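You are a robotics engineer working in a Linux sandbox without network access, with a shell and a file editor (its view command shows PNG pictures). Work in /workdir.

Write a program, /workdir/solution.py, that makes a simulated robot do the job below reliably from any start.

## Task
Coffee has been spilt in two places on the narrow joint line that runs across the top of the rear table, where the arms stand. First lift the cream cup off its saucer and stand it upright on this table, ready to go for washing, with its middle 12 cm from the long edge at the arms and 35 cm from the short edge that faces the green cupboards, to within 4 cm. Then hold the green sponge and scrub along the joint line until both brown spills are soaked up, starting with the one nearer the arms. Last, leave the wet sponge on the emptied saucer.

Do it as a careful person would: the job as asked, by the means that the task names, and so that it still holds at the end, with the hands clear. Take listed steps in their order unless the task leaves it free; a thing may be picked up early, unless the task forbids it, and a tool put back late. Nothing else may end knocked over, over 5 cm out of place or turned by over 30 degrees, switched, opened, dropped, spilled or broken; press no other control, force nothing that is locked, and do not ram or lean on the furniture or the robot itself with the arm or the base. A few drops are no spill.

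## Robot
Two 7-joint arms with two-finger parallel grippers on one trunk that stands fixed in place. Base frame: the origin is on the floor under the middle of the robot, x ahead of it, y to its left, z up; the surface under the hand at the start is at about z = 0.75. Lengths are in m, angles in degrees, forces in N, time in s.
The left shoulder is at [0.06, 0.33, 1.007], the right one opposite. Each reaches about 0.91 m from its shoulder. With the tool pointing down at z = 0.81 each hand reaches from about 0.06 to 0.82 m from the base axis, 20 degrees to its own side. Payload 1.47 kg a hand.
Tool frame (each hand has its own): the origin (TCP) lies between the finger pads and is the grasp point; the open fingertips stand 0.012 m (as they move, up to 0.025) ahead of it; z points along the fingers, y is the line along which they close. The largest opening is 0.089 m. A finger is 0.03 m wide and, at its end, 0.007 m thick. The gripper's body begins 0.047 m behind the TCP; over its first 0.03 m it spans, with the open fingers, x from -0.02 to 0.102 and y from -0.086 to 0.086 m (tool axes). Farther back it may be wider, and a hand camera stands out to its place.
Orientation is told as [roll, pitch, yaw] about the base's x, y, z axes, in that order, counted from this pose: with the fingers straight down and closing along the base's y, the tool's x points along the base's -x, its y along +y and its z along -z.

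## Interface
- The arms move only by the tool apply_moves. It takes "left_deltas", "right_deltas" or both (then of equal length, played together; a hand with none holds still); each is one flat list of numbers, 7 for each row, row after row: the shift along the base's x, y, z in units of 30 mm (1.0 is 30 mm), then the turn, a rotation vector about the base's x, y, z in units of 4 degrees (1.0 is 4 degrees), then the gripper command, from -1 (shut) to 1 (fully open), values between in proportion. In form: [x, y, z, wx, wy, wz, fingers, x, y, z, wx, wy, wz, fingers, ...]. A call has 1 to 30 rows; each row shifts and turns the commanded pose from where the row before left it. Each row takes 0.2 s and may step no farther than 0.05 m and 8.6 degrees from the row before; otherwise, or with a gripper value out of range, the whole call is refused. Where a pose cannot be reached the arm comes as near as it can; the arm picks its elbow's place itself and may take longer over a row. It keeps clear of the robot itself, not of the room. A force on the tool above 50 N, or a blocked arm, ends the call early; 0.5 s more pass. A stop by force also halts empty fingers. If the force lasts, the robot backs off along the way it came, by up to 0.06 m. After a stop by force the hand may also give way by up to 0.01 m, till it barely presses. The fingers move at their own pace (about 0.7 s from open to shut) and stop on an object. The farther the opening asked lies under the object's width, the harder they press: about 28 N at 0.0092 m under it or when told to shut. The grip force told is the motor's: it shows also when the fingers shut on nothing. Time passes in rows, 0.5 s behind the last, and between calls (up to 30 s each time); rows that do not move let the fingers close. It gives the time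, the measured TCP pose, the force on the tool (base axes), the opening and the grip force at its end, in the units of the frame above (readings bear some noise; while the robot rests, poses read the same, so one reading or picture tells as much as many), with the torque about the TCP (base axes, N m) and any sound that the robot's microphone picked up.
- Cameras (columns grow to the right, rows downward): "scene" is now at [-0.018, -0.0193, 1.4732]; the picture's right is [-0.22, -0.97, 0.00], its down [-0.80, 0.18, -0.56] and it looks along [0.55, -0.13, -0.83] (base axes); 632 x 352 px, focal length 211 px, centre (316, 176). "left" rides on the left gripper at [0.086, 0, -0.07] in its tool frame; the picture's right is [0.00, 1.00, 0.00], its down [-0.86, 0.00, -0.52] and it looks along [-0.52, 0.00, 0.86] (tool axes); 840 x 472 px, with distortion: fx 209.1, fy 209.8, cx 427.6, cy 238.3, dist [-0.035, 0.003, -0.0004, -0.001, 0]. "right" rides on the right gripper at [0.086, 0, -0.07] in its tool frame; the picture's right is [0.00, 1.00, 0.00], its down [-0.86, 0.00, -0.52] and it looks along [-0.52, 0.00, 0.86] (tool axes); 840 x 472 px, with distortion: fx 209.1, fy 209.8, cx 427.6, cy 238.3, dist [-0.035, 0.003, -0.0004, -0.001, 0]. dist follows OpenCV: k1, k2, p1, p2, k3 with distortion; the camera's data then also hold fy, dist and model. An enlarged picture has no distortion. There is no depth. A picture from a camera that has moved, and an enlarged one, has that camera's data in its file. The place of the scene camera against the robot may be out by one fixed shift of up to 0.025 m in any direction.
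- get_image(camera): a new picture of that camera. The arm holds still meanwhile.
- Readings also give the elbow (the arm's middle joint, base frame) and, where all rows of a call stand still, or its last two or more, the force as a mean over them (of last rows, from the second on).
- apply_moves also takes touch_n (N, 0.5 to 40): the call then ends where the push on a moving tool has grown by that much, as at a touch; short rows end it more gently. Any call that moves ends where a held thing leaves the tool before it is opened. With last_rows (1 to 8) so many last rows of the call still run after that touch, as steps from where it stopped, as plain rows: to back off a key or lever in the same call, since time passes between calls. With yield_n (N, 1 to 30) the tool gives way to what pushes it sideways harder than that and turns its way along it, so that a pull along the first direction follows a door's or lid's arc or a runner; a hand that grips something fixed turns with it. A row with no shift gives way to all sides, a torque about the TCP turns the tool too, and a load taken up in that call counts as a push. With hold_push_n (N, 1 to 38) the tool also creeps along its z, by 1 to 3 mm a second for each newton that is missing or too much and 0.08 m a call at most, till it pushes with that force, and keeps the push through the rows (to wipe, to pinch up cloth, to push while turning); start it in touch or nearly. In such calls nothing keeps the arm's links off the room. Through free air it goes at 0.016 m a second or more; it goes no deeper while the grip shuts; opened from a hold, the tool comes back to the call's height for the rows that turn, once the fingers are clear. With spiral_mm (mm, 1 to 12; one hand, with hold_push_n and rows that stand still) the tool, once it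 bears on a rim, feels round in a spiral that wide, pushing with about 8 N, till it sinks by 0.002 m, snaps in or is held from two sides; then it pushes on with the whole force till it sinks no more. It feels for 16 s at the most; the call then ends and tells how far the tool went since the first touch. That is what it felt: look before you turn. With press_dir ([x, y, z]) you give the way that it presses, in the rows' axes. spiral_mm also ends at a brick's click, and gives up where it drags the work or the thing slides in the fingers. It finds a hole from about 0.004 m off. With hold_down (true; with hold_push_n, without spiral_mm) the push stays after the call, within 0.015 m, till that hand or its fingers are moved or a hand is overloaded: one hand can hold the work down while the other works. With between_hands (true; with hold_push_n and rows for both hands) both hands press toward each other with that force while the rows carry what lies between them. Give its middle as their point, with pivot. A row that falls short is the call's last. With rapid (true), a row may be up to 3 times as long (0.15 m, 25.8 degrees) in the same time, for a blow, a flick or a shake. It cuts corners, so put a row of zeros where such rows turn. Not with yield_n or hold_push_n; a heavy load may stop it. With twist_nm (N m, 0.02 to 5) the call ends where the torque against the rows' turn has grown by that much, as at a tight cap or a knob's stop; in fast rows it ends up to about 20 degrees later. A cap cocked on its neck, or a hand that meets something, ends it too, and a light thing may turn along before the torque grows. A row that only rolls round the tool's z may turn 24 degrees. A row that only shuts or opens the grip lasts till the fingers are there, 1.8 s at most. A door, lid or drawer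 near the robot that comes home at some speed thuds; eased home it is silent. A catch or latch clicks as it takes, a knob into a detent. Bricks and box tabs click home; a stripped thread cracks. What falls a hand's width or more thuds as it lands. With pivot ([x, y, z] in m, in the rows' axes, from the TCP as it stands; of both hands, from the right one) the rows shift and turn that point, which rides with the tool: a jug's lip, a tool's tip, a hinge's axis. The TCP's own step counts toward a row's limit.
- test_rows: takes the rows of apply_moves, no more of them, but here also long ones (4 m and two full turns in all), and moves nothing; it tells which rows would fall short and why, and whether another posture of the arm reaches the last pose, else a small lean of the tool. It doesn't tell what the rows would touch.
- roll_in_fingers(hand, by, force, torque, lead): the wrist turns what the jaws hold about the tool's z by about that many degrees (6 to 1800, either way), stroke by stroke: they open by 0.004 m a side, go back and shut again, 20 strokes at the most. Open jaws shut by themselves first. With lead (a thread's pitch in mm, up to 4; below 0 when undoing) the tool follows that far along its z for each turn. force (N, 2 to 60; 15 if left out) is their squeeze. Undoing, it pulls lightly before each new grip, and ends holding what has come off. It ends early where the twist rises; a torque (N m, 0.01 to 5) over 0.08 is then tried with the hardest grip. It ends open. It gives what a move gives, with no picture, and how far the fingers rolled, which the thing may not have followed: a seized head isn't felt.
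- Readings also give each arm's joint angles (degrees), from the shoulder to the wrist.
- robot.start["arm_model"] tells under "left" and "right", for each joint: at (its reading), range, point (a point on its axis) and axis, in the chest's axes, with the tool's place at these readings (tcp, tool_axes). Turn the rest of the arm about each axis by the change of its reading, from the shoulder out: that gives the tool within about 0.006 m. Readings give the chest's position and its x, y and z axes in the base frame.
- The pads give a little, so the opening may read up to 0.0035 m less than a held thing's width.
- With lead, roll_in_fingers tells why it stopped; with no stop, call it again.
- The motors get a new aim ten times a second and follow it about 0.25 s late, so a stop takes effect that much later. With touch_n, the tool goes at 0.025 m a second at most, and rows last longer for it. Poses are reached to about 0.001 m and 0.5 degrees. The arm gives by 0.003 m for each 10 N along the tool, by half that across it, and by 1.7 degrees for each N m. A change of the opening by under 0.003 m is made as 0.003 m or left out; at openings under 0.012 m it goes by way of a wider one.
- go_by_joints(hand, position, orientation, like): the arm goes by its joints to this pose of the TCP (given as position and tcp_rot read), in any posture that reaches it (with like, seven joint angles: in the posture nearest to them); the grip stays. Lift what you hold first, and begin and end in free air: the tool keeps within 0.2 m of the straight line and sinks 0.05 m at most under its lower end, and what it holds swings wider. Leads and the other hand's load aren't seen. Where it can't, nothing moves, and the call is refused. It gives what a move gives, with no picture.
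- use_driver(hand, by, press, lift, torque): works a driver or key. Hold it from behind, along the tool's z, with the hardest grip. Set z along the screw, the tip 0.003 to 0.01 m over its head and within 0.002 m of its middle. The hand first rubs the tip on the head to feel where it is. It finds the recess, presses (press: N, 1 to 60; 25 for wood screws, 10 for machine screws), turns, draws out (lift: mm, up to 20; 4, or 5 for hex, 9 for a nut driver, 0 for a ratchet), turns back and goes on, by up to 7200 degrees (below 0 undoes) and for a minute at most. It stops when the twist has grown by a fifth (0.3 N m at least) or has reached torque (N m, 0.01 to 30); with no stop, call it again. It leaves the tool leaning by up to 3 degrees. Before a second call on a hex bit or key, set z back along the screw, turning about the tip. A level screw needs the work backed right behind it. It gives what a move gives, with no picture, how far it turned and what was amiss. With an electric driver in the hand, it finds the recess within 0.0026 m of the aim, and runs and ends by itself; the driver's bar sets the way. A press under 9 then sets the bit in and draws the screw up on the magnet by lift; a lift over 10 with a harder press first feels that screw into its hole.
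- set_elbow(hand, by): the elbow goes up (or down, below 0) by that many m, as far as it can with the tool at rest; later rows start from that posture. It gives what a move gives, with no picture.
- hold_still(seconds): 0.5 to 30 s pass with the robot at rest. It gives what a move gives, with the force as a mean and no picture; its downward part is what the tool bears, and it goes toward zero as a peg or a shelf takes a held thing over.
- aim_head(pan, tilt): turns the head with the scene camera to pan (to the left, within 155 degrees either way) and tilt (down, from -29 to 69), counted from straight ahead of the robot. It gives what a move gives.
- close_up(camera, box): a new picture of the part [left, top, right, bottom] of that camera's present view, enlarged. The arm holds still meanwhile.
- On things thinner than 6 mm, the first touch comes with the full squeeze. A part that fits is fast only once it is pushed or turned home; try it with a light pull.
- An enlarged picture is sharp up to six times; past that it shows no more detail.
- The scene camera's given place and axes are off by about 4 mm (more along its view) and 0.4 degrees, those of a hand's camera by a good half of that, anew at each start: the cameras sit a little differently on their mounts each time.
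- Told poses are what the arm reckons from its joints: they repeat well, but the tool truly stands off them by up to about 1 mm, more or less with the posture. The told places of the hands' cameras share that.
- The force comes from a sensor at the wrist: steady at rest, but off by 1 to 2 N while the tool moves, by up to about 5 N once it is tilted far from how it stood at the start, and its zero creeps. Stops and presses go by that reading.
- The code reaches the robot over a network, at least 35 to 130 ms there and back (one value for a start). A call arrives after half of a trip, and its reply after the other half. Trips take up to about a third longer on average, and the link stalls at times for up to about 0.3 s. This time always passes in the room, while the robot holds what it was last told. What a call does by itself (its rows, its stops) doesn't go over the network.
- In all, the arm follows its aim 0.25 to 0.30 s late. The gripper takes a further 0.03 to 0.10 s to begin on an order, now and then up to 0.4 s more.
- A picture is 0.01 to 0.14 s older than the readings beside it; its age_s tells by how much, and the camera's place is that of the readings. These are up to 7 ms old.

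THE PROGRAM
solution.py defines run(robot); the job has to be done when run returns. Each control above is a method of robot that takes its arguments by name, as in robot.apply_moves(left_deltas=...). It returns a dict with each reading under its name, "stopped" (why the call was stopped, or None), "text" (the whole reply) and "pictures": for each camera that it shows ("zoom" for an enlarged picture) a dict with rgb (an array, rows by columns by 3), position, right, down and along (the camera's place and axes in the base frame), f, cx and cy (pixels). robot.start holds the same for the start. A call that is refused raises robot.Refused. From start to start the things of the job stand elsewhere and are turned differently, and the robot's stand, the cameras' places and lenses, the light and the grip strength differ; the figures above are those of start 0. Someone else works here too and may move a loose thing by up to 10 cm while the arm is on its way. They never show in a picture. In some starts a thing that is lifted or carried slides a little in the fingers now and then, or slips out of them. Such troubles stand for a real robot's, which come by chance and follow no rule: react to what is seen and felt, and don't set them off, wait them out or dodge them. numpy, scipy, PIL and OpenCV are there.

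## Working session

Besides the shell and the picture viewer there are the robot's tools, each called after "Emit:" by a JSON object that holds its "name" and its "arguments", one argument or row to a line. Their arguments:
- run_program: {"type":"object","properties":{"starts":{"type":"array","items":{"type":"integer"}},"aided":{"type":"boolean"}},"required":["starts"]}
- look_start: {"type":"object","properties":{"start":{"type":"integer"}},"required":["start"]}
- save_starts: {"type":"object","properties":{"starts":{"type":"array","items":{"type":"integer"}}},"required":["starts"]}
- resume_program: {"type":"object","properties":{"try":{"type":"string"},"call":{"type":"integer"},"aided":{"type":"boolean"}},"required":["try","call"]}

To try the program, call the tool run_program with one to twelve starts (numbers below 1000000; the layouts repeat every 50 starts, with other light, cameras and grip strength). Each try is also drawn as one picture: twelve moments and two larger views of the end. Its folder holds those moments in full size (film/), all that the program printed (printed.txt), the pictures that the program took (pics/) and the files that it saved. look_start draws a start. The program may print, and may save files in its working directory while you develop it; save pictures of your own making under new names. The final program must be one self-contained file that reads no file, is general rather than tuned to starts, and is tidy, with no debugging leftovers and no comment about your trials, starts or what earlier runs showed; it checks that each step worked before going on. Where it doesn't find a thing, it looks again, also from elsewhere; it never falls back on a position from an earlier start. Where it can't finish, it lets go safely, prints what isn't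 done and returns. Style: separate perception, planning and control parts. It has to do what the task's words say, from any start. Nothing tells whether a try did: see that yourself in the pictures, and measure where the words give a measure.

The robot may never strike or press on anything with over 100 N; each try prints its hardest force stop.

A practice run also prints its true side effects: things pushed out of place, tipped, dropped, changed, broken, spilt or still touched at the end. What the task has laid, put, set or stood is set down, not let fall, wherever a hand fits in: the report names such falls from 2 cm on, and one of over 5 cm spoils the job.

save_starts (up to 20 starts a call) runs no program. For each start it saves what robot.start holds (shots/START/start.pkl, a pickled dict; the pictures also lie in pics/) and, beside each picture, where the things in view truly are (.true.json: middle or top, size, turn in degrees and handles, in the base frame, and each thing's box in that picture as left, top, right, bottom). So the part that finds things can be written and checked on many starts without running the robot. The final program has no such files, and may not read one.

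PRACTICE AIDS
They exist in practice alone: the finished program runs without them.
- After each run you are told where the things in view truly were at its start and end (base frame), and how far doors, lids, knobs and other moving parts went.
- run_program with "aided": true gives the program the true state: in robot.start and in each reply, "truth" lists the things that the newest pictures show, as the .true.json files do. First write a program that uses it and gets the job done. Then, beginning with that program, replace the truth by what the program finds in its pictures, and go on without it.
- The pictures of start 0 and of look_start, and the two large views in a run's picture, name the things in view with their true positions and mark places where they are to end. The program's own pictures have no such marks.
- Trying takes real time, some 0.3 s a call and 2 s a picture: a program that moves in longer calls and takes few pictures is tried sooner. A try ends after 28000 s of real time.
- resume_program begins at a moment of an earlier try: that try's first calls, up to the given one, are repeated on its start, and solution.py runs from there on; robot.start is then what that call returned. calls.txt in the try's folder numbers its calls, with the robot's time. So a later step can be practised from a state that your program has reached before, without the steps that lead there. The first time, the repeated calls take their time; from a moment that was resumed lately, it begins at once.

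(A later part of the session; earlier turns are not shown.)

```bash
cd /workdir && cat src/5_job.py
```

```text
# ======================================================================================
# The job
# ======================================================================================

ATTEMPTS = 7


class Job:
    def __init__(self, robot):
        readings = dict(robot.start)
        self.left, self.right = Hand(robot, "left", readings), Hand(robot, "right", readings)
        self.table = self.joint = self.spills = self.saucer = None
        self.sponge_pose = None  # the tool's pose when the held sponge lies flat on the table

    # ---------------------------------------------------------------- looking

    def search(self, hand, what, find):
        """Look for a thing from one lookout after another."""
        for lookout in lookouts(hand.side):
            found = find(hand.look_from(lookout))
            if found is not None:
                return found
        raise Setback(f"{what} is nowhere to be seen")

    @property
    def work_area(self):
        """The middle and the radius of the part of the table that the arms can reach."""
        return self.table.point(0.3, 0.5), 0.42

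    def survey(self):
        views = []

        def with_spills(view):
            views.append(view)
            return find_spills(views, self.table)

        def with_table(view):
            views.append(view)
            return find_table(view)

        self.left.park()
        self.table = self.search(self.right, "the table's corner", with_table)
        self.saucer = self.search(self.right, "the saucer", lambda view: find_saucer(view, *self.work_area))
        self.right.park()
        self.joint, self.spills = self.search(self.left, "a spill on the joint line", with_spills)
        self.left.park()

    def attempt(self, step, remedy=None):
        """Repeat a step until it tells that its result has been seen. The remedy follows a setback."""
        upset = False
        for _ in range(ATTEMPTS):
            try:
                if upset:
                    for hand in sorted((self.left, self.right), key=lambda hand: hand.pose.z):
                        hand.start_afresh()
                    if remedy:
                        remedy()
                upset = False
                if step():
                    return
            except Setback as setback:
                print(f"Setback: {setback}.")
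                upset = True
        raise JobError(f"no success in {ATTEMPTS} attempts")

    # ---------------------------------------------------------------- the cup

    def stand_cup_aside(self):
        self.attempt(self.move_cup, remedy=self.see_to_fallen_cup)
        self.right.park()

    def move_cup(self):
        hand, place = self.right, self.table.point(*CUP_PLACE)
        centre = self.search(hand, "the upright cup", lambda view: find_cup(view, *self.work_area))
        if distance(centre, place) < CUP_PLACE_TOLERANCE:
            return True
        overview = hand.look()
        sponge = find_sponge(overview, self.table)
        if sponge is not None and sponge.distance_to(place) < CUP_CLEARANCE:
            hand.park()
            self.attempt(self.shift_sponge)
            return False
        grip = self.take_cup(centre, place)
        on_saucer = distance(grip.xy, self.saucer) < SAUCER_RADIUS + 0.05
        standing = replace(grip, xy=place, z=hand.pose.z - SAUCER_FLOOR * on_saucer)
        waypoints, height = plan_carry(grip.xy, place, find_clutter(overview, self.table))
        for xy in [grip.xy, *waypoints]:
            hand.move(replace(standing, xy=xy).raised(height))
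        if hand.lower_to_rest(standing) > 0.022:
            hand.move(standing.raised(HIGH_CARRY))
            hand.move(replace(standing, xy=grip.xy).raised(HIGH_CARRY))
            raise Setback("something lies at the cup's place")
        hand.withdraw()
        return False

    def measure_cup(self, around):
        view = self.right.look()
        centre = find_cup(view, around, 0.14)
        if centre is None:
            raise Setback("the cup is not where it was")
        return Cup(centre, find_handle(view, centre))

    def take_cup(self, centre, place):
        hand = self.right
        hand.move(plan_close_look(hand.side, centre))
        cup = self.measure_cup(centre)
        for _ in range(4):
            grip = plan_cup_grip(hand.side, cup, place)
            hand.move(grip.raised(0.065))
            before, cup = cup, self.measure_cup(cup.centre)
            if distance(cup.centre, before.centre) < 0.01 and abs(wrap(cup.handle - before.handle)) < 12:
                break
        else:
            raise Setback("the cup's place and turn did not read the same twice")
        grip = replace(grip, xy=cup.centre)
        hand.move(grip.raised(0.042), tolerance=0.001)
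        if hand.feel_to(grip, 2.5):
            raise Setback("a finger came down on the cup")
        hand.grip("cup", CUP_SQUEEZE)
        if abs(hand.reading("grip_width") - CUP_WIDTH) > 0.006:
            raise Setback("the fingers are not across the cup's rim")
        return grip

    def see_to_fallen_cup(self):
        """See how the cup has come to rest, and stand it up again as long as it lies tipped over."""
        for _ in range(3):
            views = [self.right.look_from(pose) for pose in lookouts("right")]
            cup = find_loose_cup(views, *self.work_area, least_match=0.4)
            if cup is not None:
                views = [self.right.look_from(pose) for pose in plan_look_around("right", cup.middle[:2])]
                cup = find_loose_cup(views, cup.middle[:2], 0.08, least_match=0.55)
            self.right.start_afresh()
            if cup is None or cup.tilt < 15:
                return
            print("The cup has tipped over; standing it up.")
            self.stand_cup_up(cup, find_loose_handle(views, cup))
        raise Setback("the cup does not stay upright")

    def stand_cup_up(self, cup, handle):
        stands = [at_height(self.table.point(*CUP_PLACE), TABLE_Z), at_height(self.saucer, TABLE_Z + SAUCER_FLOOR)]
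        for side, poses in plan_righting(cup, handle, stands):
            hand = self.left if side == "left" else self.right
            if hand.can_follow(poses):
                break
        else:
            raise JobError("the fallen cup is out of both arms' reach")
        above, ready, grip, *carry, standing = poses
        hand.move(above)
        hand.set_opening(WALL_OPENING)
        hand.move(ready)
        if hand.feel_to(grip, 3.0):
            raise Setback("a finger met something on its way into the cup")
        hand.grip("cup", 0.0)
        for pose in carry:
            hand.move(pose)
        hand.lower_to_rest(standing)
        hand.start_afresh()

    # ---------------------------------------------------------------- the sponge

    @property
    def dry_spot(self):
        """The point of the joint line half way between the spills."""
        ahead = np.mean([self.table.local(spill.mean(axis=0))[0] for spill in self.spills])
        return self.table.point(ahead, self.joint)

    def sponge_work(self):
        """The poses at which the sponge has to lie flat."""
        z = TABLE_Z + SPONGE_HEIGHT
        strokes = [xy for spill in self.spills for lane in plan_scrub(self.table, spill) for xy in lane[:2]]
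        return [Pose(self.saucer, z + HIGH_CARRY, easy_yaw("left", self.saucer), 0.0),
                *(Pose(xy, z, self.table.angle + 180, 0.0) for xy in strokes)]

    def sponge_rise(self, xy):
        return SPONGE_SEAT if distance(xy, self.saucer) < SAUCER_RADIUS + 0.02 else 0.0

    def take_sponge(self):
        hand = self.left
        if hand.load:
            return
        sponge = self.search(hand, "the sponge", lambda view: find_sponge(view, self.table))
        for _ in range(4):
            rise = self.sponge_rise(sponge.centre)
            grip = plan_sponge_grip(hand.side, sponge, rise, self.sponge_work())
            hand.move(grip.raised(0.09))
            before, sponge = sponge, find_sponge(hand.look(), self.table, rise)
            if sponge is None:
                raise Setback("the sponge is not where it was")
            turned = abs(wrap(sponge.angle - before.angle, 180))
            if distance(sponge.centre, before.centre) < 0.012 and turned < 8:
                break
        else:
            raise Setback("the sponge's place and turn did not read the same twice")
        grip = replace(grip, xy=sponge.centre, yaw=grip.yaw + wrap(sponge.angle - grip.yaw, 180))
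        hand.move(grip.raised(0.045))
        if hand.feel_to(grip, 3.5) and hand.pose.z > grip.z + 0.006:
            raise Setback("a finger came down on something beside the sponge")
        hand.grip("sponge", SPONGE_SQUEEZE)
        overhang = find_overhang(hand.look(), at_height(grip.xy, TABLE_Z + rise), grip.yaw + 180)
        if abs(overhang - SPONGE_LENGTH / 2) > 0.016:
            raise Setback("the fingers are not at the sponge's middle")
        self.sponge_pose = replace(grip, z=grip.z - rise + 0.005, yaw=self.table.angle + 180)

    def carry_sponge(self, pose):
        """Bring the sponge over the place where the tool would have this pose."""
        hand = self.left
        height = self.sponge_pose.z + LOW_CARRY + 0.005
        if hand.pose.z < height - 0.005:
            hand.rise_to(height)
        hand.move(replace(pose, z=height))

    def lay_sponge(self, pose):
        self.carry_sponge(pose)
        self.left.lower_to_rest(pose)
        self.left.withdraw()

    def shift_sponge(self):
        """Take the sponge out of the cup's way."""
        self.take_sponge()
        self.lay_sponge(replace(self.sponge_pose, xy=self.dry_spot))
        self.left.park()
        return True

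    def scrub(self, spill):
        self.attempt(lambda: self.scrub_once(spill))

    def scrub_once(self, spill):
        """Come down at the near spill, wipe along the line to this one, scrub it and look."""
        hand, table = self.left, self.table
        self.take_sponge()
        start = replace(self.sponge_pose, xy=self.spills[0].mean(axis=0))
        self.carry_sponge(start)
        if hand.lower_to_rest(start) > 0.009:
            self.lay_sponge(replace(start, xy=self.dry_spot))
            raise Setback("the sponge has slid down in the fingers")
        for lane in plan_scrub(table, spill):
            hand.wipe(lane, SCRUB_FORCE)
            if hand.pose.z - fingertip_depth(start.lean) < TABLE_Z + 0.002:
                self.lay_sponge(replace(start, xy=self.dry_spot))
                raise Setback("the sponge has slid up in the fingers")
        middle = spill.mean(axis=0)
        self.carry_sponge(replace(start, xy=middle - 0.03 * table.ahead - 0.12 * table.left))
        remains = find_coffee([hand.look()], table, self.joint, 0.3e-4)
        return not any(distance(patch.mean(axis=0), middle) < 0.07 for patch in remains)

    def leave_sponge(self):
        self.attempt(self.put_sponge_on_saucer)
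        self.left.park()

    def put_sponge_on_saucer(self):
        hand = self.left
        self.take_sponge()
        for _ in range(3):
            pose = replace(self.sponge_pose, xy=self.saucer, yaw=easy_yaw(hand.side, self.saucer))
            pose = replace(pose, lean=least_lean(hand.side, [pose.raised(HIGH_CARRY)], LEANS[LEANS >= pose.lean]))
            self.carry_sponge(pose)
            before, self.saucer = self.saucer, self.locate_saucer()
            if distance(before, self.saucer) < 0.015:
                break
        self.lay_sponge(replace(pose, xy=self.saucer).raised(SPONGE_SEAT))
        view = hand.look()
        sponge, saucer = find_sponge(view, self.table, SPONGE_SEAT), find_saucer(view, self.saucer, 0.05)
        self.saucer = self.saucer if saucer is None else saucer
        return sponge is not None and distance(sponge.centre, self.saucer) < 0.02

    def locate_saucer(self):
        saucer = find_saucer(self.left.look(), self.saucer, 0.13)
        if saucer is None:
            self.carry_sponge(replace(self.sponge_pose, xy=self.dry_spot))
            saucer = self.search(self.right, "the saucer", lambda view: find_saucer(view, *self.work_area))
            self.right.park()
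        return saucer

    def stand_clear(self):
        for hand in (self.left, self.right):
            with suppress(Setback):
                hand.park()


def run(robot):
    job = Job(robot)
    steps = [
        ("finding the table, the saucer and the spills", job.survey),
        ("standing the cup at its place", job.stand_cup_aside),
        ("soaking up the near spill", lambda: job.scrub(job.spills[0])),
        ("soaking up the far spill", lambda: job.scrub(job.spills[1])),
        ("leaving the sponge on the saucer", job.leave_sponge),
        ("making sure that the cup is still at its place", job.stand_cup_aside),
    ]
    for index, (_, step) in enumerate(steps):
        try:
            step()
        except (JobError, Setback, robot.Refused) as error:
            job.stand_clear()
            print(f"Stopped: {error}. Not done: {'; '.join(name for name, _ in steps[index:])}.")
            return
    print("Done: the cup is at its place, both spills are soaked up and the sponge is on the saucer.")
```

```bash
cd /workdir && cat src/3_planning.py
```

```text
# ======================================================================================
# Planning
# ======================================================================================

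FINGERS_DOWN = np.diag([-1.0, 1.0, -1.0])
LEANS = np.arange(0.0, 31.0, 2.0)

CUP_GRIP_DEPTH = 0.016  # of the TCP under the rim
CUP_SQUEEZE = CUP_WIDTH - 0.013
CUP_CLEARANCE = 0.078  # what the fingers need around the cup's middle
WALL_OPENING, STEEPEST_BACK_LEAN = 0.034, 28
SPONGE_SQUEEZE = 0.040
SQUEEZED_FINGER_LENGTH = 0.021  # of the fingertips ahead of the TCP when they hold the sponge
LOW_CARRY, HIGH_CARRY = 0.036, 0.048  # of a carried thing's foot: over the saucer, over the clutter
STROKE_LENGTH, STROKES_PER_LANE, SCRUB_FORCE = 0.05, 5, 6.0


@dataclass(frozen=True)
class Pose:
    """A pose of the tool. At a yaw of 180 its camera is on the far side; the lean swings the
    fingers toward the camera's side, about the line along which they close."""
    xy: np.ndarray
    z: float
    yaw: float
    lean: float

    @property
    def position(self):
        return at_height(self.xy, self.z)

    @property
    def axes(self):
        return Rotation.from_euler("yz", [self.lean, self.yaw], degrees=True).as_matrix() @ FINGERS_DOWN

    def raised(self, by):
        return replace(self, z=self.z + by)


def lookouts(side):
    """Poses high over the table from which a hand's camera overlooks it."""
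    sign = 1 if side == "left" else -1
    return [Pose(np.array([x, sign * y]), z, 180.0, lean)
            for x, y, z, lean in ((0.32, 0.21, 1.10, 28), (0.46, 0.10, 1.08, 30), (0.30, 0.32, 1.10, 16))]


def parking(side):
    return Pose(np.array([0.36, 0.42 if side == "left" else -0.42]), 1.08, 180.0, 15.0)


def easy_yaw(side, xy):
    """The yaw with the camera turned away from the shoulder: the middle of the wrist's range."""
    return bearing(xy - SHOULDERS[side][:2]) + 180


def strain(side, poses):
    """How far the worst of these poses takes the wrist out of its comfortable range."""
    worst = 0.0
    for pose in poses:
        along = pose.axes[:, 2]
        to_wrist = pose.position - WRIST_BEHIND_TCP * along - SHOULDERS[side]
        axial = to_wrist @ along
        span = np.hypot(axial, distance(to_wrist, axial * along) - WRIST_OFFSET)
        worst = max(worst, WRIST_RANGE[0] - span, span - WRIST_RANGE[1])
    return worst


def least_lean(side, poses, leans=LEANS):
    """The first of the leans at which all the poses are within easy reach, or else the best."""
    return min(leans, key=lambda lean: strain(side, [replace(pose, lean=lean) for pose in poses]))


def plan_close_look(side, xy, z=0.875):
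    """Put the camera as nearly straight over a point as the arm allows."""
    yaw = easy_yaw(side, xy)
    pose = Pose(xy - 0.04 * direction(yaw + 180), z, yaw, 0.0)
    return replace(pose, lean=least_lean(side, [pose], LEANS[::-1]))


def plan_look_around(side, xy):
    bearings = easy_yaw(side, xy) + np.arange(0, 360, 90)
    return [plan_close_look(side, xy + offset, 0.93) for offset in 0.09 * direction(bearings)]


def plan_cup_grip(side, cup, place):
    """Straddle the rim, with the fingers well to either side of the handle."""
    easy = easy_yaw(side, cup.centre)
    options = []
    for camera_side, penalty in ((180, 0), (0, 60)):
        for swing in range(-40, 41, 10):
            yaw = easy + wrap(cup.handle + camera_side + swing - easy)
            grip = Pose(cup.centre, CUP_RIM_Z - CUP_GRIP_DEPTH, yaw, 0.0)
            poses = [grip, grip.raised(0.07), replace(grip, xy=place)]
            lean = least_lean(side, poses)
            twist = max(abs(yaw - easy), abs(yaw - easy_yaw(side, place)))
            cost = (penalty + abs(swing) + lean + 0.3 * twist + 5 * max(twist - 100, 0)
                    + 1e4 * strain(side, [replace(pose, lean=lean) for pose in poses]))
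            options.append((cost, replace(grip, lean=lean)))
    return min(options, key=lambda option: option[0])[1]


def plan_righting(cup, handle, stands):
    """Ways to stand a fallen cup on one of the stands, the easiest first: an arm and its poses.

    The fingers pinch the wall opposite the handle. They close along a level line, about which the
    cup is then turned upright. The tool may lean only a little toward the side of its camera.
    """
    axis, level = tilted(cup.heading, cup.tilt), direction(cup.heading + 90)
    wall = -np.sign(handle[:2] @ level) * (CUP_RIM_RADIUS - 0.001) * level
    rim = cup.middle + axis * CUP_HEIGHT / 2 + at_height(wall, 0.0)
    options = []
    for side, facing, slope, stand, swing in product(SHOULDERS, (1, -1), range(10, 61, 5), stands, (0, 45, -45)):
        slant = cup.tilt - slope
        lean, last_lean = facing * slope, max(-facing * slant, -STEEPEST_BACK_LEAN)
        left_over = abs(last_lean + facing * slant)
        if lean < -STEEPEST_BACK_LEAN or not 0 <= slant <= 56 or left_over > 12:
            continue
        easy = easy_yaw(side, rim[:2])
        yaw = easy + wrap(cup.heading + 90 - 90 * facing - easy)
        back = tilted(cup.heading, slope)
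        point = rim + 0.009 * back + 0.005 * np.tan(np.radians(slant)) * tilted(cup.heading, cup.tilt + 90)
        start = point + 0.045 * back
        grip, ready = Pose(point[:2], point[2], yaw, lean), Pose(start[:2], start[2], yaw, lean)
        turned = replace(grip, z=CUP_RIM_Z + HIGH_CARRY, lean=last_lean)
        last_yaw = easy_yaw(side, stand[:2]) + swing
        turn = Rotation.from_matrix(replace(turned, yaw=last_yaw).axes @ grip.axes.T)
        last = stand + (0, 0, CUP_HEIGHT / 2) + turn.apply(point - cup.middle)
        standing = Pose(last[:2], last[2], last_yaw, last_lean)
        poses = [replace(ready, z=0.92), ready, grip, grip.raised(0.035), turned,
                 replace(standing, z=turned.z), standing]
        cost = (1e3 * strain(side, poses) + 0.3 * abs(yaw - easy) + 0.1 * abs(last_yaw - yaw) + 0.1 * abs(swing)
                + 2 * left_over + 0.3 * abs(slope - slant))
        options.append((cost, side, poses))
    return [option[1:] for option in sorted(options, key=lambda option: option[0])]


def plan_carry(start, goal, clutter):
    """Waypoints and a height: low and round the clutter if the detour is short, else over it."""
    if len(clutter) == 0:
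        return [goal], LOW_CARRY
    tree = spatial.cKDTree(clutter)
    corners = square_grid((start + goal) / 2, 0.16, 0.02).reshape(-1, 2)
    detours = [distance(start, corner) + distance(corner, goal) - distance(start, goal) for corner in corners]
    for index in np.argsort(detours):
        way = np.vstack([np.linspace(start, corners[index], 30), np.linspace(corners[index], goal, 30)])
        if detours[index] < 0.10 and tree.query(way)[0].min() > 0.055:
            return [corners[index], goal], LOW_CARRY
    return [goal], HIGH_CARRY


def fingertip_depth(lean):
    """How far under the TCP the lowest corner of a finger lies while it holds the sponge."""
    return float(direction(lean) @ (SQUEEZED_FINGER_LENGTH, FINGER_HALF_WIDTH))


def plan_sponge_grip(side, sponge, rise, work):
    """Take the sponge across its width, leaning so that it lies flat at all the poses of its work."""
    easy = easy_yaw(side, sponge.centre)
    grip = Pose(sponge.centre, TABLE_Z + SPONGE_HEIGHT, easy + wrap(sponge.angle - easy, 180), 0.0)
    lean = least_lean(side, [grip, grip.raised(0.09), *work])
    return replace(grip, z=TABLE_Z + rise + 0.011 + fingertip_depth(lean), lean=lean)


def plan_scrub(table, spill):
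    """Strokes to and fro along the joint line: through the spill's middle, then down each flank.

    The sponge's front edge goes just past the spill, which keeps the hand off what stands behind.
    """
    local = table.local(spill)
    (near, right), (far, left) = local.min(axis=0), local.max(axis=0)
    front = max(far + 0.022 - SPONGE_LENGTH / 2, (near + far) / 2)
    middle, spread = (right + left) / 2, max((left - right) / 2 - 0.017, 0.008)
    return [[table.point(ahead, lane) for ahead in (front - STROKE_LENGTH, front) * STROKES_PER_LANE]
            for lane in (middle, middle + spread, middle - spread)]
```

```bash
cd /workdir && cat src/2_perception.py
```

```text
# ======================================================================================
# Perception
# ======================================================================================

@dataclass
class Table:
    """The table top, from its corner at the arms' right."""
    corner: np.ndarray
    angle: float

    @property
    def ahead(self):
        return direction(self.angle)

    @property
    def left(self):
        return direction(self.angle + 90)

    def point(self, ahead, left):
        return self.corner + ahead * self.ahead + left * self.left

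    def local(self, xy):
        return (xy - self.corner) @ np.array([self.ahead, self.left]).T

    def holds(self, xy, margin=0.01):
        local = self.local(xy)
        return np.all((local > margin) & (local < np.subtract(TABLE_SIZE, margin)), axis=-1)


@dataclass
class Cup:
    centre: np.ndarray
    handle: float


@dataclass
class LooseCup:
    """The cup in any attitude: its mouth leans by the tilt toward the heading."""
    middle: np.ndarray
    heading: float
    tilt: float


@dataclass
class Sponge:
    centre: np.ndarray
    angle: float

    def distance_to(self, xy):
        local = np.array([direction(self.angle), direction(self.angle + 90)]) @ (xy - self.centre)
        return float(np.linalg.norm(np.maximum(np.abs(local) - (SPONGE_LENGTH / 2, SPONGE_WIDTH / 2), 0)))


class View:
    """A picture from a hand camera, with its colours told as log ratios to the bare wood."""

    def __init__(self, picture, holding=False):
        self.rgb = np.asarray(picture["rgb"], np.float32)
        self.position = np.array(picture["position"], float)
        self.axes = np.array([picture[name] for name in ("right", "down", "along")], float)
        self.focal = np.array([picture["f"], picture.get("fy", picture["f"])])
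        self.centre = np.array([picture["cx"], picture["cy"]])
        self.distortion = picture.get("dist", np.zeros(5))
        self.holding = holding
        self.colour = np.log(self.rgb + 10)
        self.colour -= self._wood_colour()

    def _wood_colour(self):
        colour, seen = self.sample(at_height(square_grid(self.position[:2], 0.25, 0.005), TABLE_Z))
        colour = colour[seen]
        bright = colour[:, 0] >= np.percentile(colour[:, 0], 40)
        return np.median(colour[bright], axis=0)

    def pixels(self, points):
        """Where points lie in the picture, and which of them the hand itself does not hide."""
        local = (points - self.position) @ self.axes.T
        depth = np.maximum(local[..., 2], 1e-3)
        u, v = local[..., 0] / depth, local[..., 1] / depth
        r2 = np.minimum(u * u + v * v, 9.0)
        k1, k2, p1, p2, k3 = self.distortion
        gain = 1 + r2 * (k1 + r2 * (k2 + r2 * k3))
        bent = np.stack([u * gain + 2 * p1 * u * v + p2 * (r2 + 2 * u * u),
                         v * gain + 2 * p2 * u * v + p1 * (r2 + 2 * v * v)], axis=-1)
        pixels = bent * self.focal + self.centre
        inside = np.all((pixels > 1) & (pixels < np.subtract(self.rgb.shape[1::-1], 2)), axis=-1)
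        side = np.abs(u)
        if self.holding:
            hand = (v > -0.2) & (side < 0.36 + 1.2 * np.maximum(v - 0.2, 0))
        else:
            hand = (v > 0.13) & (side < 0.40 + 1.2 * v) & ((side > 0.31) | (v > 0.62))
        return pixels.astype(np.float32), inside & (r2 < 6.0) & ~hand

    def sample(self, points):
        """The colours seen at a two-dimensional array of points, and which of them are in view."""
        pixels, seen = self.pixels(points)
        colour = cv2.remap(self.colour, pixels[..., 0], pixels[..., 1], cv2.INTER_LINEAR,
                           borderMode=cv2.BORDER_REPLICATE)
        return colour, seen

    @cached_property
    def edges(self):
        return edge_field(self.colour, 1.2)

    def edge_match(self, points, tangents):
        """How well the picture's edges run along short lines in space: up to 1, and 0 where unseen."""
        pixels, seen = self.pixels(points)
        run = (self.pixels(points + 0.001 * tangents)[0] - pixels) @ np.array([1j, 1])
        edges = ndimage.map_coordinates(self.edges, np.moveaxis(pixels[..., ::-1], -1, 0), order=1)
        return -(edges * np.exp(-2j * np.angle(run))).real * seen

    def mask(self, test, grid, *heights):
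        """The cells of a grid that pass a colour test at all the given heights above the table."""
        result = np.ones(grid.shape[:2], bool)
        for height in heights:
            colour, seen = self.sample(at_height(grid, TABLE_Z + height))
            result &= seen & test(cv2.GaussianBlur(colour, (0, 0), 0.8))
        return result


def square_grid(centre, half, step):
    ticks = np.arange(-half, half + step / 2, step)
    return np.asarray(centre) + np.stack(np.meshgrid(ticks, ticks, indexing="ij"), axis=-1)


def table_grid(table, step):
    ahead, left = np.meshgrid(*(np.arange(0.005, size, step) for size in TABLE_SIZE), indexing="ij")
    return table.point(ahead[..., None], left[..., None])


def is_wood(colour):
    red, green, blue = np.moveaxis(colour, -1, 0)
    return (np.abs(red - green) < 0.17) & (np.abs(blue - green) < 0.28) & (green > -0.55)


def is_coffee(colour):
    red, green, blue = np.moveaxis(colour, -1, 0)
    return (red - green > 0.14) & (red - blue > 0.25) & (green < -0.35)


def is_sponge(colour):
    red, green, blue = np.moveaxis(colour, -1, 0)
    return (green - red > 0.45) & (blue - green < 0.38)


def is_china(colour):
    red, green, blue = np.moveaxis(colour, -1, 0)
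    return (blue - red > 0.2) & (green - red < 0.45) & (green > -1.0)


def is_clutter(colour):
    return is_sponge(colour) | ((colour[..., 0] < -0.85) & ~is_coffee(colour))


def blobs(mask, grid, least_area):
    """The connected patches of a mask as arrays of points, the largest first."""
    cell = distance(grid[0, 0], grid[0, 1]) ** 2
    labels, count = ndimage.label(ndimage.binary_fill_holes(ndimage.binary_opening(mask)))
    areas = np.bincount(labels.ravel(), minlength=count + 1)[1:] * cell
    return [grid[labels == index + 1] for index in np.argsort(-areas) if areas[index] >= least_area]


def find_table(view):
    """Fit a right angle to the table's edge at the arms and to its edge on their right."""
    step = 0.002
    grid = square_grid(view.position[:2], 0.55, step)
    colour, seen = view.sample(at_height(grid, TABLE_Z))
    colour = cv2.GaussianBlur(colour, (0, 0), 1.0)
    wood, seen = is_wood(colour), ndimage.binary_erosion(seen, iterations=5)
    edges = []
    for axis in (0, 1):
        rise = np.roll(colour[..., 1], -2, axis) - np.roll(colour[..., 1], 2, axis)
        crest = (rise > 0.2) & (rise >= np.roll(rise, 1, axis)) & (rise > np.roll(rise, -1, axis))
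        edges.append(grid[crest & seen & np.roll(wood, -5, axis) & ~np.roll(wood, 6, axis)])
    if min(map(len, edges)) == 0:
        return None

    def best_line(points, normal):
        offsets = np.sort(points @ direction(normal))
        votes = np.searchsorted(offsets, offsets + 0.005) - np.arange(len(offsets))
        first = np.argmax(votes)
        return votes[first] * step, offsets[first:first + votes[first]].mean()

    fits = {angle: (best_line(edges[0], angle), best_line(edges[1], angle + 90))
            for angle in np.arange(-20, 20.1, 0.25)}
    angle = max(fits, key=lambda a: fits[a][0][0] + fits[a][1][0])
    (near_length, near), (right_length, right) = fits[angle]
    if min(near_length, right_length) < 0.2:
        return None
    return Table(near * direction(angle) + right * direction(angle + 90), float(angle))


def find_joint(views, table):
    """How far from the right-hand edge the thin dark line runs across the table."""
    step = 0.002
    grid = table_grid(table, step)
    strength = np.zeros(grid.shape[1])
    for view in views:
        colour, seen = view.sample(at_height(grid, TABLE_Z))
        light = ndimage.uniform_filter1d(colour[..., 1], 15, axis=0)
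        flanks = np.minimum(np.roll(light, 4, axis=1), np.roll(light, -4, axis=1))
        usable = ndimage.binary_erosion(seen & is_wood(colour), np.ones((1, 11)))
        groove = np.clip(ndimage.maximum_filter1d(flanks - light, 3, axis=1), 0, 0.05) * usable
        strength = np.maximum(strength, groove.sum(axis=0) / np.maximum(usable.sum(axis=0), 0.3 / step))
    column = np.argmax(strength)
    return table.local(grid[0, column])[1] if strength[column] > 0.02 else None


def find_coffee(views, table, joint, least_area):
    """The brown patches on the joint line, as arrays of points, the largest first."""
    grid = table_grid(table, 0.0015)
    grid = grid[:, np.abs(table.local(grid[0])[:, 1] - joint) < 0.10]
    coffee = np.any([view.mask(is_coffee, grid, 0.0) for view in views], axis=0)
    return blobs(ndimage.binary_closing(coffee), grid, least_area)


def find_spills(views, table):
    """The joint line's place and the two spills on it, the one nearer the arms first."""
    joint = find_joint(views, table)
    spills = [] if joint is None else find_coffee(views, table, joint, 4e-4)[:2]
    if len(spills) < 2:
        return None
    return joint, sorted(spills, key=lambda spill: table.local(spill.mean(axis=0))[0])


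def find_sponge(view, table, rise=0.0):
    """The sponge's footprint: what looks green at the height of its foot and of its top."""
    grid = table_grid(table, 0.0015)
    found = blobs(view.mask(is_sponge, grid, rise + 0.003, rise + SPONGE_HEIGHT - 0.001), grid, 12e-4)
    if not found:
        return None
    centre, (length, width), angle = cv2.minAreaRect(found[0].astype(np.float32))
    return Sponge(np.array(centre), angle if length >= width else angle + 90)


def find_overhang(view, foot, heading):
    """How far the held sponge reaches along a heading from the point under the fingers."""
    reach = np.arange(0.0, 0.11, 0.001)
    colour, _ = view.sample(foot + at_height(reach[None, :, None] * direction(heading), 0.0))
    return float(reach[ndimage.binary_opening(is_sponge(colour[0]))].max(initial=0.0))


def find_clutter(view, table):
    """Points of the table on which something dark or green stands."""
    grid = table_grid(table, 0.005)
    return grid[ndimage.binary_opening(view.mask(is_clutter, grid, 0.005, 0.02))]


def edge_field(colour, blur):
    """Edges as complex numbers: the strength (0 to 1) and twice the angle of the gradient."""
    smooth = cv2.GaussianBlur(colour, (0, 0), blur)
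    slope = np.gradient(smooth, axis=0) + 1j * np.gradient(smooth, axis=1)
    field = (slope ** 2).sum(axis=-1)
    return field / (np.abs(field) + (0.03 / blur) ** 2)


def find_ring(view, radius, z, around, reach):
    """The best level circle of that size with china inside it: its centre and a score up to 1."""
    step = 0.001 if reach < 0.2 else 0.002
    grid = square_grid(around, reach + radius, step)
    colour, seen = view.sample(at_height(grid, z))
    field = edge_field(colour, 1.0) * seen
    offsets = square_grid((0, 0), np.ceil(radius / step + 3) * step, step) @ np.array([1, 1j])
    ring = np.exp(-0.5 * ((np.abs(offsets) - radius) / 0.0012) ** 2)
    band = (np.abs(offsets) < radius) & (np.abs(offsets) > 0.6 * radius)

    def spread(image, kernel):
        return cv2.filter2D(image.astype(np.float32), -1, kernel.astype(np.float32),
                            borderType=cv2.BORDER_CONSTANT)

    radial = ring * np.exp(2j * np.angle(offsets))
    score = spread(field.real, radial.real) + spread(field.imag, radial.imag)
    score /= np.maximum(spread(seen, ring), 0.5 * ring.sum())
    china = spread(is_china(colour) & seen, band) / np.maximum(spread(seen, band), 1.0)
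    score *= np.minimum(china / 0.5, 1.0) * (np.linalg.norm(grid - around, axis=-1) <= reach)
    best = np.unravel_index(np.argmax(score), score.shape)
    return grid[best], float(score[best])


def find_cup(view, around, reach):
    """The middle of the upright cup, by its rim."""
    centre, score = find_ring(view, CUP_RIM_RADIUS, CUP_RIM_Z, around, reach)
    return centre if score > 0.5 else None


def find_saucer(view, around, reach):
    centre, score = find_ring(view, SAUCER_RADIUS, TABLE_Z + SAUCER_HEIGHT, around, reach)
    return centre if score > 0.4 else None


def find_handle(view, centre):
    """The bearing at which two edges stand out from the cup side by side."""
    step = 0.0005
    grid = square_grid(centre, 0.075, step)
    colour, seen = view.sample(at_height(grid, CUP_RIM_Z - 0.008))
    field = edge_field(colour, 1.5) * seen
    angles = np.arange(360.0)[:, None]
    outward = direction(angles) * np.arange(0.049, 0.062, 0.001)[:, None]
    flanks = []
    for offset in (-0.0035, 0.0035):
        index = (centre + outward + offset * direction(angles + 90) - grid[0, 0]) / step
        edges = ndimage.map_coordinates(field, np.moveaxis(index, -1, 0), order=1)
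        radial = -(edges * np.exp(-2j * np.radians(angles))).real.mean(axis=1)
        flanks.append(ndimage.maximum_filter1d(radial, 3, mode="wrap"))
    return float(np.argmax(np.minimum(*flanks)))


def outline_match(view, poses):
    """How well the picture shows the cup's outline at poses given as x, y, z, heading and tilt."""
    axis = tilted(poses[..., 3], poses[..., 4])[..., None, :]
    foot = poses[..., None, :3] - axis * CUP_HEIGHT / 2
    eye = view.position - foot
    eye_height = (eye * axis).sum(axis=-1, keepdims=True)
    toward = unit(eye - eye_height * axis)
    across = np.cross(axis, toward)
    height = np.linspace(0.002, CUP_HEIGHT, 10)[:, None]
    radius = np.interp(height, *CUP_PROFILE)
    flare = np.gradient(radius, height[:, 0], axis=0)
    # The cosine of the angle round the axis at which the line of sight grazes the wall.
    grazing = (radius + flare * (eye_height - height)) / (eye * toward).sum(axis=-1, keepdims=True)
    lines = []
    for sign in (1, -1):
        out = grazing * toward + sign * np.sqrt(np.maximum(1 - grazing ** 2, 0)) * across
        points = foot + height * axis + radius * out
        lines.append((points, unit(np.cross(out - flare * axis, view.position - points)), np.abs(grazing) < 1))
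    for end, count, facing in ((0, 12, eye_height < 0), (-1, 24, eye_height > CUP_HEIGHT)):
        cos, sin = direction(np.arange(count) * 360 / count).T[..., None]
        out = cos * toward + sin * across
        visible = facing | (cos > grazing[..., [end], :])
        lines.append((foot + height[end] * axis + radius[end] * out, np.cross(axis, out), visible))
    points, tangents, visible = (np.concatenate(parts, axis=-2) for parts in zip(*lines))
    return (view.edge_match(points, tangents) * visible[..., 0]).sum(axis=-1) / visible.sum(axis=(-2, -1))


def find_loose_cup(views, around, reach, least_match):
    """Fit the cup's outline to several views, by hill climbing from every heading and three tilts."""
    grid = square_grid(around, reach, 0.004)
    china = np.sum([view.mask(is_china, grid, 0.03) for view in views], axis=0) >= 2
    places = grid[ndimage.binary_erosion(china, iterations=2)]
    if len(places) == 0:
        return None
    chance = np.random.default_rng(0)
    attitudes = np.array([(heading, tilt) for heading in range(0, 360, 15) for tilt in (5.0, 50.0, 80.0)])
    poses = np.empty((len(attitudes), 400, 5))
    poses[..., :2] = chance.choice(places, poses.shape[:2])
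    poses[..., 2] = chance.uniform(TABLE_Z + 0.025, TABLE_Z + 0.05, poses.shape[:2])
    poses[..., 3:] = attitudes[:, None]
    for spread in np.geomspace(1.0, 0.1, 14):
        up, out = np.moveaxis(direction(poses[..., 4:]), -1, 0)
        lowest = TABLE_Z + (up * (CUP_HEIGHT / 2 - CUP_PROFILE[0]) + np.abs(out) * CUP_PROFILE[1]).max(axis=-1)
        poses[..., 2] = np.clip(poses[..., 2], lowest, lowest + 0.015)
        match = np.mean([outline_match(view, poses) for view in views], axis=0)
        best = poses[np.arange(len(poses)), match.argmax(axis=1)]
        steps = chance.normal(0.0, (0.003, 0.003, 0.003, 6.0, 6.0), (len(best), 30, 5))
        poses = best[:, None] + spread * steps * np.linspace(0.0, 1.5, 30)[:, None]
    *middle, heading, tilt = best[match.max(axis=1).argmax()]
    if match.max() < least_match:
        return None
    return LooseCup(np.array(middle), float(heading + 180 * (tilt < 0)), float(abs(tilt)))


def find_loose_handle(views, cup):
    """The direction in which the handle stands out from a cup that lies tilted."""
    axis, level = tilted(cup.heading, cup.tilt), at_height(direction(cup.heading + 90), 0.0)
    outward = (direction(np.arange(0.0, 360.0, 3.0)) @ np.array([level, np.cross(axis, level)]))[:, None]
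    cos, sin = direction(np.arange(-90.0, 91.0, 15.0)).T[..., None]
    middle = cup.middle + HANDLE_MIDDLE[0] * axis + HANDLE_MIDDLE[1] * outward
    match = sum(view.edge_match(middle + (HANDLE_RADIUS + flank) * (cos * outward + sin * axis),
                                cos * axis - sin * outward) for view in views for flank in (-0.003, 0.003))
    above_table = middle[:, 0, 2] > TABLE_Z + 0.005
    return outward[np.argmax(match.sum(axis=1) * above_table), 0]


class FingerGauge:
    """Measures a camera's sideways mounting error: the open fingers must look symmetric."""

    STEP = 0.0002

    def __init__(self):
        across, down = np.meshgrid(np.arange(-325, 326) * self.STEP, np.arange(-30, 60) * self.STEP)
        self.fingertip_plane = np.stack([np.full_like(across, FINGER_HALF_WIDTH), across, down], axis=-1)
        self.darkness = np.ones(across.shape)

    def add(self, view, tool_position, tool_axes):
        """The background changes from picture to picture; the fingers stay dark in all of them."""
        colour, _ = view.sample(tool_position + self.fingertip_plane @ tool_axes.T)
        self.darkness = np.minimum(self.darkness, np.clip((-0.6 - colour[..., 0]) / 0.4, 0, 1))

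    def error(self):
        outline = np.gradient(ndimage.gaussian_filter(self.darkness, 2), axis=1)
        shifts = np.arange(-70, 71)
        match = [-(outline * np.roll(outline[:, ::-1], shift, axis=1)).sum() for shift in shifts]
        return shifts[np.argmax(match)] * self.STEP / 2 if max(match) > 0 else 0.0
```

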